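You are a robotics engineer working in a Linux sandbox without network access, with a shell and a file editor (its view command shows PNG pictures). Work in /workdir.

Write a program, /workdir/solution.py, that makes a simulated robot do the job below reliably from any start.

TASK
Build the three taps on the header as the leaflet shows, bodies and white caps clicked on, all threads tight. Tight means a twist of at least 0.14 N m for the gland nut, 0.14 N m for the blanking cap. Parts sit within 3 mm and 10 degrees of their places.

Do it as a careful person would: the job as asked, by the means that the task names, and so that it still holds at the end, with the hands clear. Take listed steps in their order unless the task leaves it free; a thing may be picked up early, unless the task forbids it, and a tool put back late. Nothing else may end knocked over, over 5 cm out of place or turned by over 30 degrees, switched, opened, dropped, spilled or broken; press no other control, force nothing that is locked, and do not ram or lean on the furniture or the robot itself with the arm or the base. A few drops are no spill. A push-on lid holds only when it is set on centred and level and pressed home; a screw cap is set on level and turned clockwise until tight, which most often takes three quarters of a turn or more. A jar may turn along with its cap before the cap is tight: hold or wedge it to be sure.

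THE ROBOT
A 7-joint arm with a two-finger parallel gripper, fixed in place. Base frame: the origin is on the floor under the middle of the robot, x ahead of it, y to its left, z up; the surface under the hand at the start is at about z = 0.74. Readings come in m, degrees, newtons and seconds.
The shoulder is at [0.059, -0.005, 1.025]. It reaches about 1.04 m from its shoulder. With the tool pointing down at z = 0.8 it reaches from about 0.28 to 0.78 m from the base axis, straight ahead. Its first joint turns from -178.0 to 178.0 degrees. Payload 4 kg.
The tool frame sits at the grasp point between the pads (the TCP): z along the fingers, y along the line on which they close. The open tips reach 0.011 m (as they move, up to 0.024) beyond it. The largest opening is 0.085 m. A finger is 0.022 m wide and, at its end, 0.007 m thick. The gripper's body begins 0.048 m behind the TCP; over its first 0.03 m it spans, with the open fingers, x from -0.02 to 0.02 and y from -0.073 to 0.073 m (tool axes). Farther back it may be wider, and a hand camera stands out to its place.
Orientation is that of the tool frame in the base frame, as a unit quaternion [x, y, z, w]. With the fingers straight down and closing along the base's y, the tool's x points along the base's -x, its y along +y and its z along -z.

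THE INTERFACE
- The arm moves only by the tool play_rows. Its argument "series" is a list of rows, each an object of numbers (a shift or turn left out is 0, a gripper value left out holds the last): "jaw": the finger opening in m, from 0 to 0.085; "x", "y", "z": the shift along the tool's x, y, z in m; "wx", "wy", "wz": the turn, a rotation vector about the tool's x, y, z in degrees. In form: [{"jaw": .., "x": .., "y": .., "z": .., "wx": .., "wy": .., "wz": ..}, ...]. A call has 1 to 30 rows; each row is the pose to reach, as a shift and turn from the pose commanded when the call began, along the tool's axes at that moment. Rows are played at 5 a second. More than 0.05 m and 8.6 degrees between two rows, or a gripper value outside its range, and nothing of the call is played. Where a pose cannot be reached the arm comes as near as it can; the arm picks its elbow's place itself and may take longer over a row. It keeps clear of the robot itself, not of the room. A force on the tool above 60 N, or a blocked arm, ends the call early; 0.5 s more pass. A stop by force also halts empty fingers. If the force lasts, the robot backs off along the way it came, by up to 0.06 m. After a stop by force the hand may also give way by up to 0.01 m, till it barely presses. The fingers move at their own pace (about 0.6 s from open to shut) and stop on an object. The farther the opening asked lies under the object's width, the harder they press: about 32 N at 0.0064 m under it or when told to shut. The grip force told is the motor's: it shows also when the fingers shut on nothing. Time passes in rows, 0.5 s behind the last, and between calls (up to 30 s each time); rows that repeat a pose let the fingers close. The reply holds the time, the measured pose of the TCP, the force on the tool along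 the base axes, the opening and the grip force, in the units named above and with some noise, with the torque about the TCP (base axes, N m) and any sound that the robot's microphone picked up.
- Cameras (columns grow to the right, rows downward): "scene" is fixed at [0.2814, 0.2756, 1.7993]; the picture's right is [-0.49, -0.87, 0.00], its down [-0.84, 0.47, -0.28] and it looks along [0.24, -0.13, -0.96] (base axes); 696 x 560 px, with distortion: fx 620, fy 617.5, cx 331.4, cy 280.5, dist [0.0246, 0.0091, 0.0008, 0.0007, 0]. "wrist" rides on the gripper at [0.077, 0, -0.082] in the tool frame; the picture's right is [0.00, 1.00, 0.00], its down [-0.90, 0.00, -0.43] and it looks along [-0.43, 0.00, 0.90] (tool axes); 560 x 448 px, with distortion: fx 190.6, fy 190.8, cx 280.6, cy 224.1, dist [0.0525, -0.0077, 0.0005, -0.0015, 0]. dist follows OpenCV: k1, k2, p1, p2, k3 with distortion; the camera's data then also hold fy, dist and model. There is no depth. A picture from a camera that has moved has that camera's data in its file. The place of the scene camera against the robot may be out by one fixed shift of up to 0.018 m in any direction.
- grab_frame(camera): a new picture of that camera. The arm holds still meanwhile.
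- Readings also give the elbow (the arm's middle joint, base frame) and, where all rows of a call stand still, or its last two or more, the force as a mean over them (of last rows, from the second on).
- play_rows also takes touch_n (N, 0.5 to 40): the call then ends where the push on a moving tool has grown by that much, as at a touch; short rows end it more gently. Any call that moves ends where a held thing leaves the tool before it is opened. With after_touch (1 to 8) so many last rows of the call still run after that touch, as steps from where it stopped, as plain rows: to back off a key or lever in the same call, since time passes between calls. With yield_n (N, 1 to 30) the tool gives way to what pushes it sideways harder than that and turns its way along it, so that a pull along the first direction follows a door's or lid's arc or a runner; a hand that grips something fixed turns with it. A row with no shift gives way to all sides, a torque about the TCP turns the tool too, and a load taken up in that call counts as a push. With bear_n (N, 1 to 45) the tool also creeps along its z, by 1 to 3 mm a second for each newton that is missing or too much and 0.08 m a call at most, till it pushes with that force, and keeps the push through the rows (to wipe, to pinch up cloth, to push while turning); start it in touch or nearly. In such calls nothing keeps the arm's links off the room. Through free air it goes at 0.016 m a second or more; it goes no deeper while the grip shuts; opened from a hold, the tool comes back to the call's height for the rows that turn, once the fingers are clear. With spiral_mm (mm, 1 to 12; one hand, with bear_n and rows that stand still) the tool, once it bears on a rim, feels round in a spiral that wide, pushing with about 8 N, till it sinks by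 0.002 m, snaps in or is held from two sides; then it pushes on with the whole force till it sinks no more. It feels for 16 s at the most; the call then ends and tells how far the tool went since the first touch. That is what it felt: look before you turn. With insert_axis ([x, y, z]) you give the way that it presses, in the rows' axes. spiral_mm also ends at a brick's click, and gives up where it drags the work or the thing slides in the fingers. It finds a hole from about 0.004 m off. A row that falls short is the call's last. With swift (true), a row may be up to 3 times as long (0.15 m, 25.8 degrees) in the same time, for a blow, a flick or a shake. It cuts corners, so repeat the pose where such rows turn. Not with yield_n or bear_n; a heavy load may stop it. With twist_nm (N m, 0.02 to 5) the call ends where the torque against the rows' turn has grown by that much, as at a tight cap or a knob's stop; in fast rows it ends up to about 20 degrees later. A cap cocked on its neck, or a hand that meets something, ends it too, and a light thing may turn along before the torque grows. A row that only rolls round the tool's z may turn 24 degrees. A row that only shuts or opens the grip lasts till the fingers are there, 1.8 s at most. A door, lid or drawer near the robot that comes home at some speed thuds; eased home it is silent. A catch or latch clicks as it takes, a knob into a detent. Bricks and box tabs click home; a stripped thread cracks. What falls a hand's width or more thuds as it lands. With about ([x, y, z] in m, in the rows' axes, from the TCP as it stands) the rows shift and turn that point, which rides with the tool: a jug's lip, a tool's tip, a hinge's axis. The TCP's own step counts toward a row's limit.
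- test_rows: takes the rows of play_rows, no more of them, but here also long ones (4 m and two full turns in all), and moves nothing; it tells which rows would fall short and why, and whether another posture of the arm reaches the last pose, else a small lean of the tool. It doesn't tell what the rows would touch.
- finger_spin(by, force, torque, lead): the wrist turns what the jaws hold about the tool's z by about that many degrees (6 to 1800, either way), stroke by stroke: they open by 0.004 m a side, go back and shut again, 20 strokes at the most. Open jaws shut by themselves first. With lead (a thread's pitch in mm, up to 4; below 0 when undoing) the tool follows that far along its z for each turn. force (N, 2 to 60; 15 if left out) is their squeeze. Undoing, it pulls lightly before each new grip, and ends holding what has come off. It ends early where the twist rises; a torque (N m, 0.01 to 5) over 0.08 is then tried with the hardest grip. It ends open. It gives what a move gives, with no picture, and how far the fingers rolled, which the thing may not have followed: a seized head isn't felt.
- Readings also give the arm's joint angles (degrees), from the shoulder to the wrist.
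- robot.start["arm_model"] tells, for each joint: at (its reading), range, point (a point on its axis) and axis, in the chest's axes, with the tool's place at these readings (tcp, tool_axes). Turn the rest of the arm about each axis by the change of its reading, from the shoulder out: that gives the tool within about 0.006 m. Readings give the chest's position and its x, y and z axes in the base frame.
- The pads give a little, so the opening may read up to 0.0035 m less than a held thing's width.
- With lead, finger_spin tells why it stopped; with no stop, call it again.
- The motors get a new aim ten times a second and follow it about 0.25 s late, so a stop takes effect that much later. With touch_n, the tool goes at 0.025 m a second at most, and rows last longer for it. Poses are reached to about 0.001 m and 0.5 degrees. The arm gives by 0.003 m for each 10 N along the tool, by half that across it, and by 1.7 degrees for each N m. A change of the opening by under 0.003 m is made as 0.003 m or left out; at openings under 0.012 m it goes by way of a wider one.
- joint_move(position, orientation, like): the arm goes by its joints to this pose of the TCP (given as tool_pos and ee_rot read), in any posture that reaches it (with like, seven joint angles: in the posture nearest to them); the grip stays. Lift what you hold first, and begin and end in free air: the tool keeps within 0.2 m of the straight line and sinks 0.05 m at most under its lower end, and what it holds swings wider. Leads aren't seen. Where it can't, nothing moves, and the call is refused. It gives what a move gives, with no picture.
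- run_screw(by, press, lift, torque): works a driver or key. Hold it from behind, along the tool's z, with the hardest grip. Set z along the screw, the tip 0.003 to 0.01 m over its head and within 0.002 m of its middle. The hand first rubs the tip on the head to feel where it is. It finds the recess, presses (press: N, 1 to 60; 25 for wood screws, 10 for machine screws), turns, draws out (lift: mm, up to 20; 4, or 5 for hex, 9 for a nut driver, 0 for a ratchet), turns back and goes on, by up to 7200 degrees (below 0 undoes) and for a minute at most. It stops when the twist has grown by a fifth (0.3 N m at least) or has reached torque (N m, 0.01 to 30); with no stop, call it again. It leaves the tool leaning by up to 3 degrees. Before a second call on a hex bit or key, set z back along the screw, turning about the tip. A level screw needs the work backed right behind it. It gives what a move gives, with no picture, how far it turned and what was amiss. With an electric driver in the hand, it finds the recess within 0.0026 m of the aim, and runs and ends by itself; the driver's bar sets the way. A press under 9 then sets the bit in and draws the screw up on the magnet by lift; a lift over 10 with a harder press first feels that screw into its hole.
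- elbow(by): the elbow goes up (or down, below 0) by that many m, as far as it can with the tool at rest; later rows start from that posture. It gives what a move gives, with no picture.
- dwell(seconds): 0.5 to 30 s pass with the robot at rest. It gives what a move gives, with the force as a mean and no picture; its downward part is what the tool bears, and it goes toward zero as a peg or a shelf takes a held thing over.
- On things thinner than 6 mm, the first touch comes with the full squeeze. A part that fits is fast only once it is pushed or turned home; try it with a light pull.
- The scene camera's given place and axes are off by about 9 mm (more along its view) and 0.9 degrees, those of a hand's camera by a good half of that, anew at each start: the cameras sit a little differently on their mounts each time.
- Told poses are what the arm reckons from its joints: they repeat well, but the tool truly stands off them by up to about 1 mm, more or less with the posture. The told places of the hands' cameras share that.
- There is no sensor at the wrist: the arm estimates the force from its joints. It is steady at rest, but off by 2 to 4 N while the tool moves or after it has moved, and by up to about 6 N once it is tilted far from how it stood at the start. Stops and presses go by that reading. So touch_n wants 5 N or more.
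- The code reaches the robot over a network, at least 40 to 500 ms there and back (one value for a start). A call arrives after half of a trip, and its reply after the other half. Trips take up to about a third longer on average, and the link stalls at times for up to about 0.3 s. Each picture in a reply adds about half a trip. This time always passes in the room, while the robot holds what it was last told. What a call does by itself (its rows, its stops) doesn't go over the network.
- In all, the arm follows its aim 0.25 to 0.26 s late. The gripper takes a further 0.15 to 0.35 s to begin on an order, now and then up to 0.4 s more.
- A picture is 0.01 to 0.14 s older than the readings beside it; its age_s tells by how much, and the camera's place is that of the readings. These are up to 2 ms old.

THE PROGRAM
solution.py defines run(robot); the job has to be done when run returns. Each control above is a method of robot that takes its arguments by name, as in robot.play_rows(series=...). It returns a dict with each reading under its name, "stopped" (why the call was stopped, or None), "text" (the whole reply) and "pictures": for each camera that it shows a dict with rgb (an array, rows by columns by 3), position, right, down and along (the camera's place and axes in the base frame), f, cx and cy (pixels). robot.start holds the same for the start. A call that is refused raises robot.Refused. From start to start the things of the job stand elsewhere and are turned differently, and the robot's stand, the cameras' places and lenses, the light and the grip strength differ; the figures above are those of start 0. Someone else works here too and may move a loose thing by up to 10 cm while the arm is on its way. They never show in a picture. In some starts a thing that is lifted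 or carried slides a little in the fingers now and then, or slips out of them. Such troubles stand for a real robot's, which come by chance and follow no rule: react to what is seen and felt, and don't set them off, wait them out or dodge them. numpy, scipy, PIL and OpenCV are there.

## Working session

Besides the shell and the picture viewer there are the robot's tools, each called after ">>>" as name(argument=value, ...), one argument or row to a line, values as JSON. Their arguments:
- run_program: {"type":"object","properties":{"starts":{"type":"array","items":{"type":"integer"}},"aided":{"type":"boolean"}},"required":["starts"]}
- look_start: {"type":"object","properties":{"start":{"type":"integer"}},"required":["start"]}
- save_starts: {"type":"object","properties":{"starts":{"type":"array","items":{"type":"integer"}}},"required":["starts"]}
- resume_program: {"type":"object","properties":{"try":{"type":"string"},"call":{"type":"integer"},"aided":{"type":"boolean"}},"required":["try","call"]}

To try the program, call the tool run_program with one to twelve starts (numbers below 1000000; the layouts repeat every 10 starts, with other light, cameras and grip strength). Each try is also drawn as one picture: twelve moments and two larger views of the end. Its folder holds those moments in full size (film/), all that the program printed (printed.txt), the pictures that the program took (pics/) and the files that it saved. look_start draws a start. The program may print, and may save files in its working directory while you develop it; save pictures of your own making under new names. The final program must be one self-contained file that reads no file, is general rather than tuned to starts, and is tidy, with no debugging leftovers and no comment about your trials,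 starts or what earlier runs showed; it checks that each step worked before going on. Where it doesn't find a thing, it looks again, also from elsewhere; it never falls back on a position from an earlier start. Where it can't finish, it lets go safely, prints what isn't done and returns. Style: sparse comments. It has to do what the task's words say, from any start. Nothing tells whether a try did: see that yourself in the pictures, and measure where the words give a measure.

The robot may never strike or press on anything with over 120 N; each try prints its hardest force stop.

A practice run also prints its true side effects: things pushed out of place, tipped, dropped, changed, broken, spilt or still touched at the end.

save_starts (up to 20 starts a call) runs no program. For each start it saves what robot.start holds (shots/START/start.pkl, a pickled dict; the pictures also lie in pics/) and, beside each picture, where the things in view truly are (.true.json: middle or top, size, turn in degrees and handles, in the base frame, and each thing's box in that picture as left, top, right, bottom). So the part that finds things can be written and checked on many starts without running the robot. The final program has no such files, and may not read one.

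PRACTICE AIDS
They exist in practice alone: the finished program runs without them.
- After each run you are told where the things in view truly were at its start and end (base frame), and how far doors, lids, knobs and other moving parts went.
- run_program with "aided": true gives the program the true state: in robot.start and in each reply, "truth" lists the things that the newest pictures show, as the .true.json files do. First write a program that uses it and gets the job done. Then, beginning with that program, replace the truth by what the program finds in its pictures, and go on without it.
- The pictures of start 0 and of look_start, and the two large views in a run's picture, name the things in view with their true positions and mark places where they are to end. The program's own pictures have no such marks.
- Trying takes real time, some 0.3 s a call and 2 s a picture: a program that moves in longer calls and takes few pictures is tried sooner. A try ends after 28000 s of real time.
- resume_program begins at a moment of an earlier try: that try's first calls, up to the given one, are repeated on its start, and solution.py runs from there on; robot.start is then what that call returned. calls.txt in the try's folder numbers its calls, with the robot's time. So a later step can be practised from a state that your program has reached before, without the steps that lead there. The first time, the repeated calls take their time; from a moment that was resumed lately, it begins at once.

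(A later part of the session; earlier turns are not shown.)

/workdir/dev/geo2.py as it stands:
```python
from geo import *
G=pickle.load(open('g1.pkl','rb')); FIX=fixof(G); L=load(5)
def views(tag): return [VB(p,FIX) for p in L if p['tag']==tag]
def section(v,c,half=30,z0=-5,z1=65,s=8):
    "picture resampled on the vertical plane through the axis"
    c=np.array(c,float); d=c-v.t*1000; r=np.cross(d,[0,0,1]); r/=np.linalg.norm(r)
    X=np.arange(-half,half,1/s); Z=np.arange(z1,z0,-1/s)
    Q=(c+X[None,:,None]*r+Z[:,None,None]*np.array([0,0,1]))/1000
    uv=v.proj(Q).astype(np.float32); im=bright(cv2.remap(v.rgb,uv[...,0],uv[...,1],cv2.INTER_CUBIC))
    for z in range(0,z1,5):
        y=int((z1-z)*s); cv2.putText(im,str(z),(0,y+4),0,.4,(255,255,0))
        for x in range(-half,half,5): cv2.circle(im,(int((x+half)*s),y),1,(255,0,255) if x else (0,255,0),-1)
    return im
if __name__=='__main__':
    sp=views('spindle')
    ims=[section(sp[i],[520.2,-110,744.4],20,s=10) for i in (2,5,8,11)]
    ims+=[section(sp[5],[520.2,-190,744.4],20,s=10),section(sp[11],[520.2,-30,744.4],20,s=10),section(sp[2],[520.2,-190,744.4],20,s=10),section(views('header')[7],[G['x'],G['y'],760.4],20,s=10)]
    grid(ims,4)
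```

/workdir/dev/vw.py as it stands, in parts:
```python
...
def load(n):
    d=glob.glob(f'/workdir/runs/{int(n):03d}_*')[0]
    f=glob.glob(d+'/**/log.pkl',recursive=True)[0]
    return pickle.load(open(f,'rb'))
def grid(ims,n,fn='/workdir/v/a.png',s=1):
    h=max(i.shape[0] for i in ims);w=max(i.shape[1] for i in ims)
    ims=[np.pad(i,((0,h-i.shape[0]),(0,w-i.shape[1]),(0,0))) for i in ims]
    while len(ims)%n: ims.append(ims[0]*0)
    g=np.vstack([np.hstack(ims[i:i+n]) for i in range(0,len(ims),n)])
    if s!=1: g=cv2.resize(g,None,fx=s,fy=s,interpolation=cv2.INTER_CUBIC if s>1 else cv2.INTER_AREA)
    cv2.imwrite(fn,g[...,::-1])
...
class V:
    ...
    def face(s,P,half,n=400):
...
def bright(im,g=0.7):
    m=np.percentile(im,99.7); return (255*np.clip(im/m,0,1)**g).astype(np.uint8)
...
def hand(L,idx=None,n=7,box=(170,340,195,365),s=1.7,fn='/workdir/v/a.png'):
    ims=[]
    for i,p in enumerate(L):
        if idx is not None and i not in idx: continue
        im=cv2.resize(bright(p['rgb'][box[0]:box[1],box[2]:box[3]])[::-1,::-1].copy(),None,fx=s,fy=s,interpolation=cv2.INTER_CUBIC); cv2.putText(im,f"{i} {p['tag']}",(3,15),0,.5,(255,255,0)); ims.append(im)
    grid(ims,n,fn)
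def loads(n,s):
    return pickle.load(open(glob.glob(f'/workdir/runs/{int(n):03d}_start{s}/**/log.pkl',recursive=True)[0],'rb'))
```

View /workdir/v/a.png

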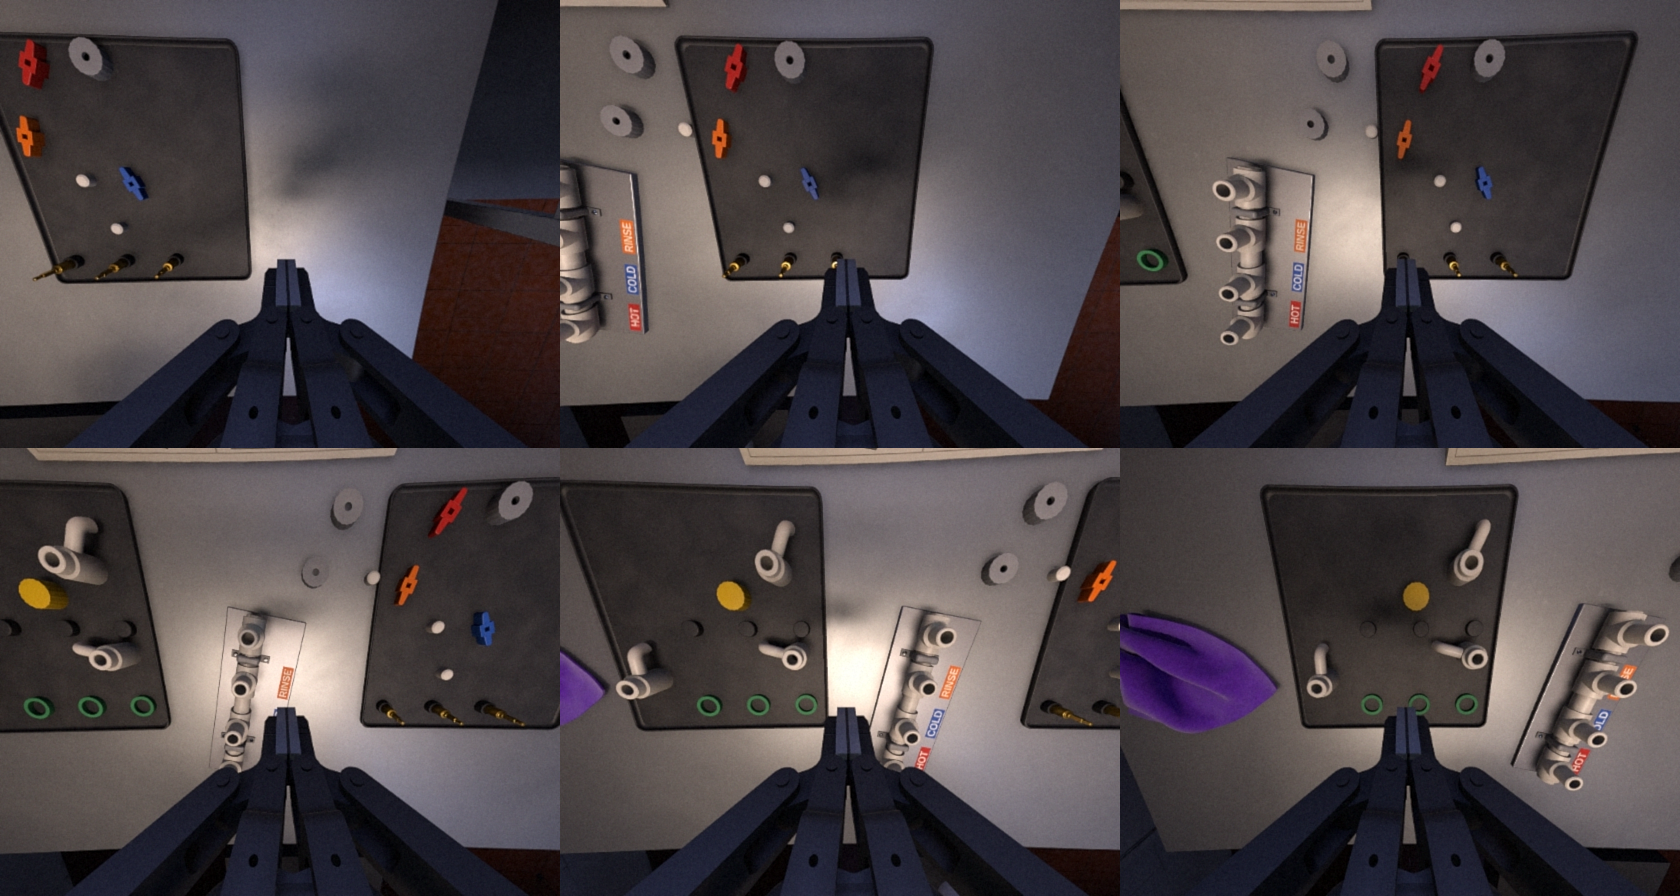

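View /workdir/v/b.png

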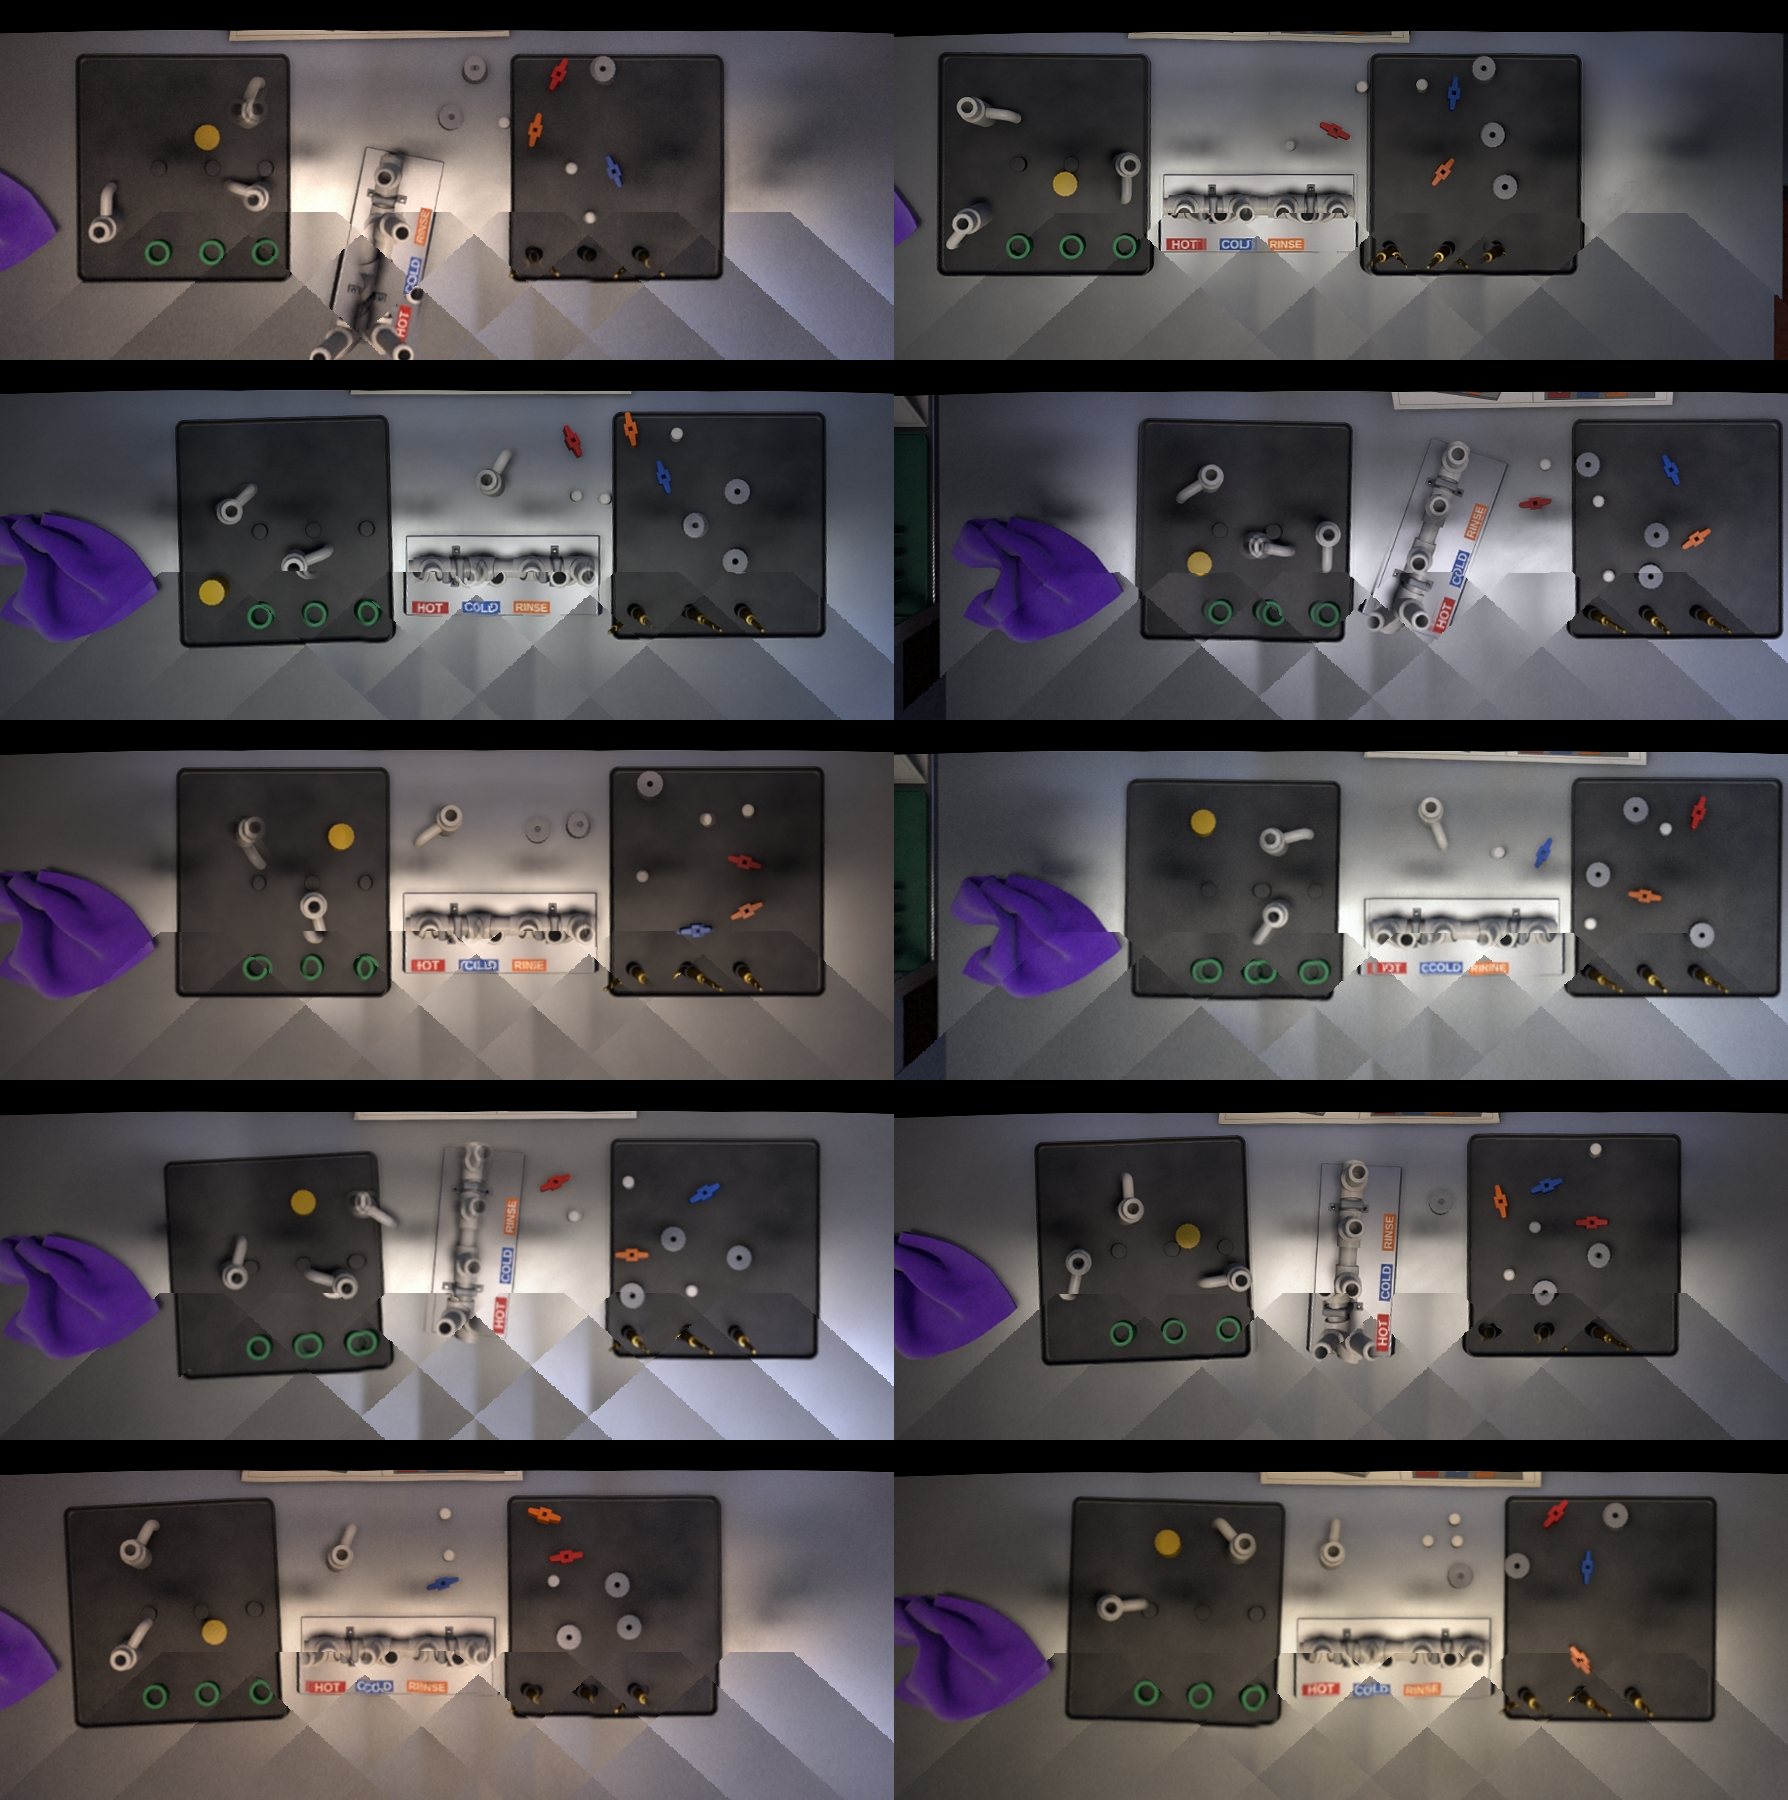

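```bash
cd /workdir/dev; python - <<'EOF'
from vw import *
ims=[loads(12,s)[6]['rgb'][40:260] for s in (20,21,22,24,26,27)]
L=load(6)
for p in L[-6:]:
    im=bright(p['rgb'][228:].copy(),.45); cv2.putText(im,str(p['opening']),(3,15),0,.5,(255,0,0)); ims.append(im)
grid(ims,3)
EOF
```

```text
(no output)
```

View /workdir/v/a.png

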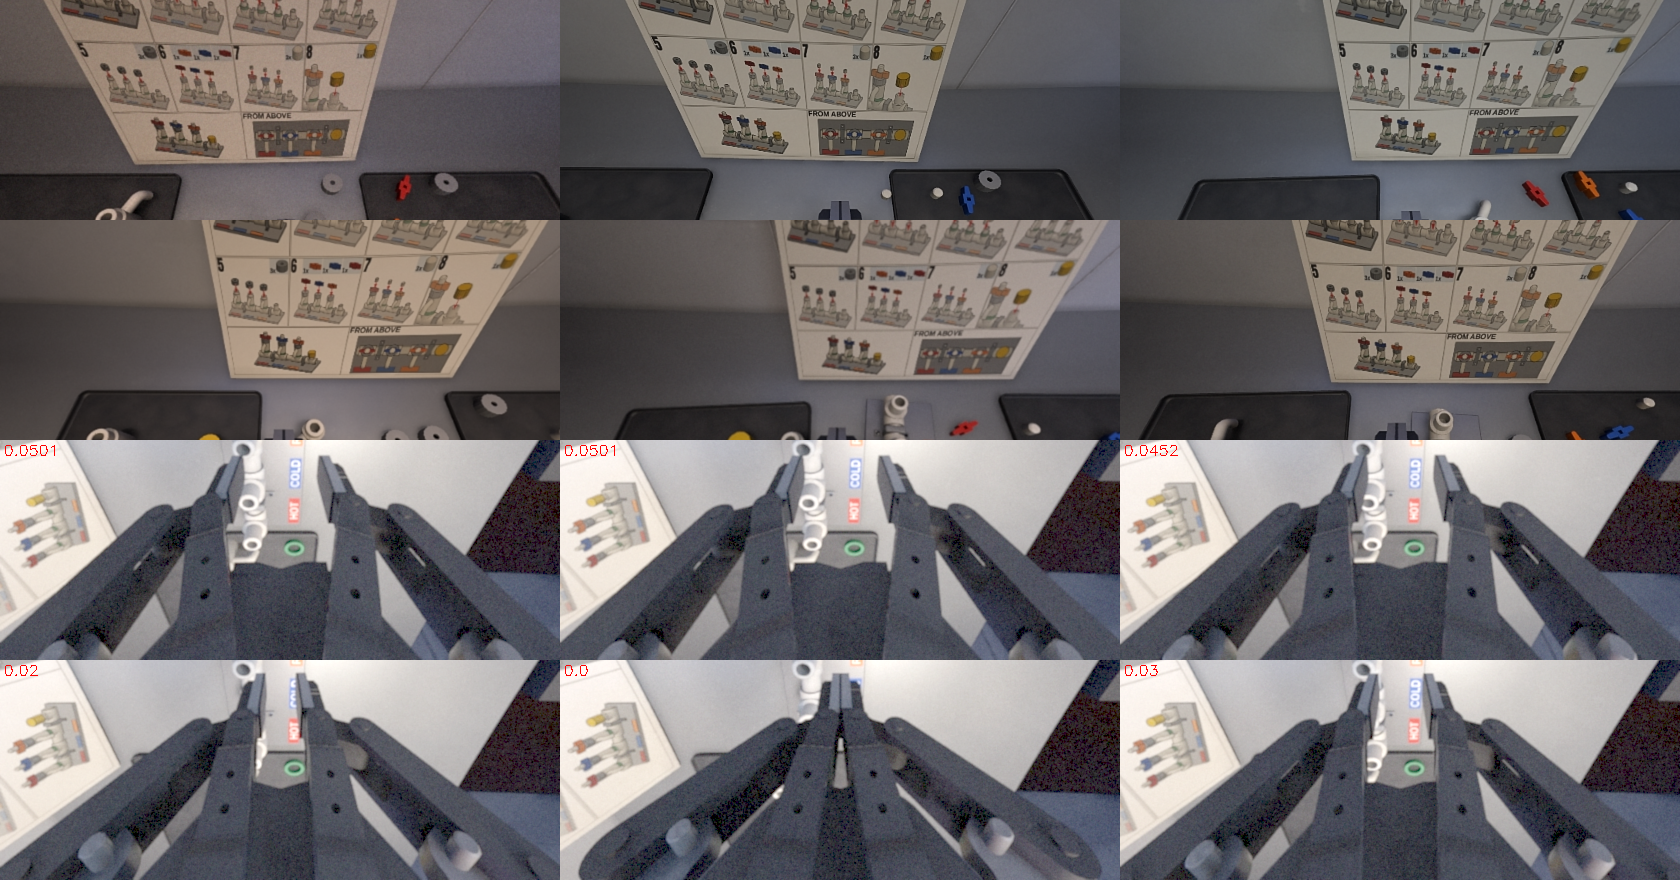

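```bash
cd /workdir/dev; python - <<'EOF'
from vw import *
L=[p for n in (7,8,9) for p in load(n) if 'hover' in p['tag'] and p['cam']=='wrist']
print([p['tag'] for p in L])
hand(L,idx=[1,2,5,6,7,8],n=3,box=(200,340,200,360),s=3.2)
import geo2
from geo2 import *
ims=[]
for t,P,h,idx in (('red',[.701,.056,.747],.035,(0,2,5)),('cap',[.77,-.03,.75],.06,(0,2,5))):
    vs=views(t)
    for i in idx: ims.append(bright(vs[i].face(P,h,400)[0]))
grid(ims,3,'/workdir/v/b.png')
for s in (0,1,7,13):
    d=pickle.load(open(f'/workdir/shots/{s}/start.pkl','rb')); print(d['chest position'],d['tool_pos'],d['joint angles'])
print(d['arm_model'])
EOF
```

```text
['seal hover', 'body hover', 'spindle hover', 'nut hover', 'seal hover', 'seal hover', 'nut hover', 'handle hover', 'cap hover', 'yellow hover']
[0.0, 0.0, 1.0248] [0.4879, -0.2391, 1.0122] [-7.1, 28.6, 36.4, 79.5, -16.9, 77.3, -136.2]
[0.0, -0.0, 1.0246] [0.4878, -0.0487, 1.0747] [17.5, 17.7, 34.0, 82.6, -9.8, 82.8, -163.5]
[0.0002, -0.0, 1.0249] [0.3835, 0.1696, 1.0618] [-6.7, 11.5, -41.5, 93.8, 7.7, 77.6, 144.1]
[-0.0001, -0.0, 1.0248] [0.454, -0.0727, 1.0601] [9.2, 13.1, 25.4, 89.9, -5.7, 78.3, -163.2]
{'at': [9.22, 13.09, 25.43, 89.9, -5.69, 78.34, -163.22], 'range': [[-175.0, 175.0], [-126.0, 126.0], [-175.0, 175.0], [2.0, 145.0], [-175.0, 175.0], [-117.0, 117.0], [-175.0, 175.0]], 'point': [[0.06, 0.0, -0.1284], [0.0609, -0.0053, 0.0], [0.1089, -0.004, 0.2049], [0.1576, 0.0098, 0.4092], [0.3547, -0.0431, 0.3663], [0.4541, -0.0729, 0.3448], [0.454, -0.0727, 0.1774]], 'axis': [[0.0, 0.0, 1.0], [-0.1602, 0.9871, 0.0], [-0.2235, -0.0363, -0.974], [0.2681, 0.9585, -0.0972], [-0.9375, 0.2828, 0.2028], [0.2888, 0.9574, -0.0001], [0.0007, -0.0001, 1.0]], 'slides': [False, False, False, False, False, False, False], 'tcp': [0.4539, -0.0727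, 0.0353], 'tool_axes': [[-1.0, 0.0001, 0.0007], [0.0001, 1.0, 0.0001], [-0.0007, 0.0001, -1.0]]}
```

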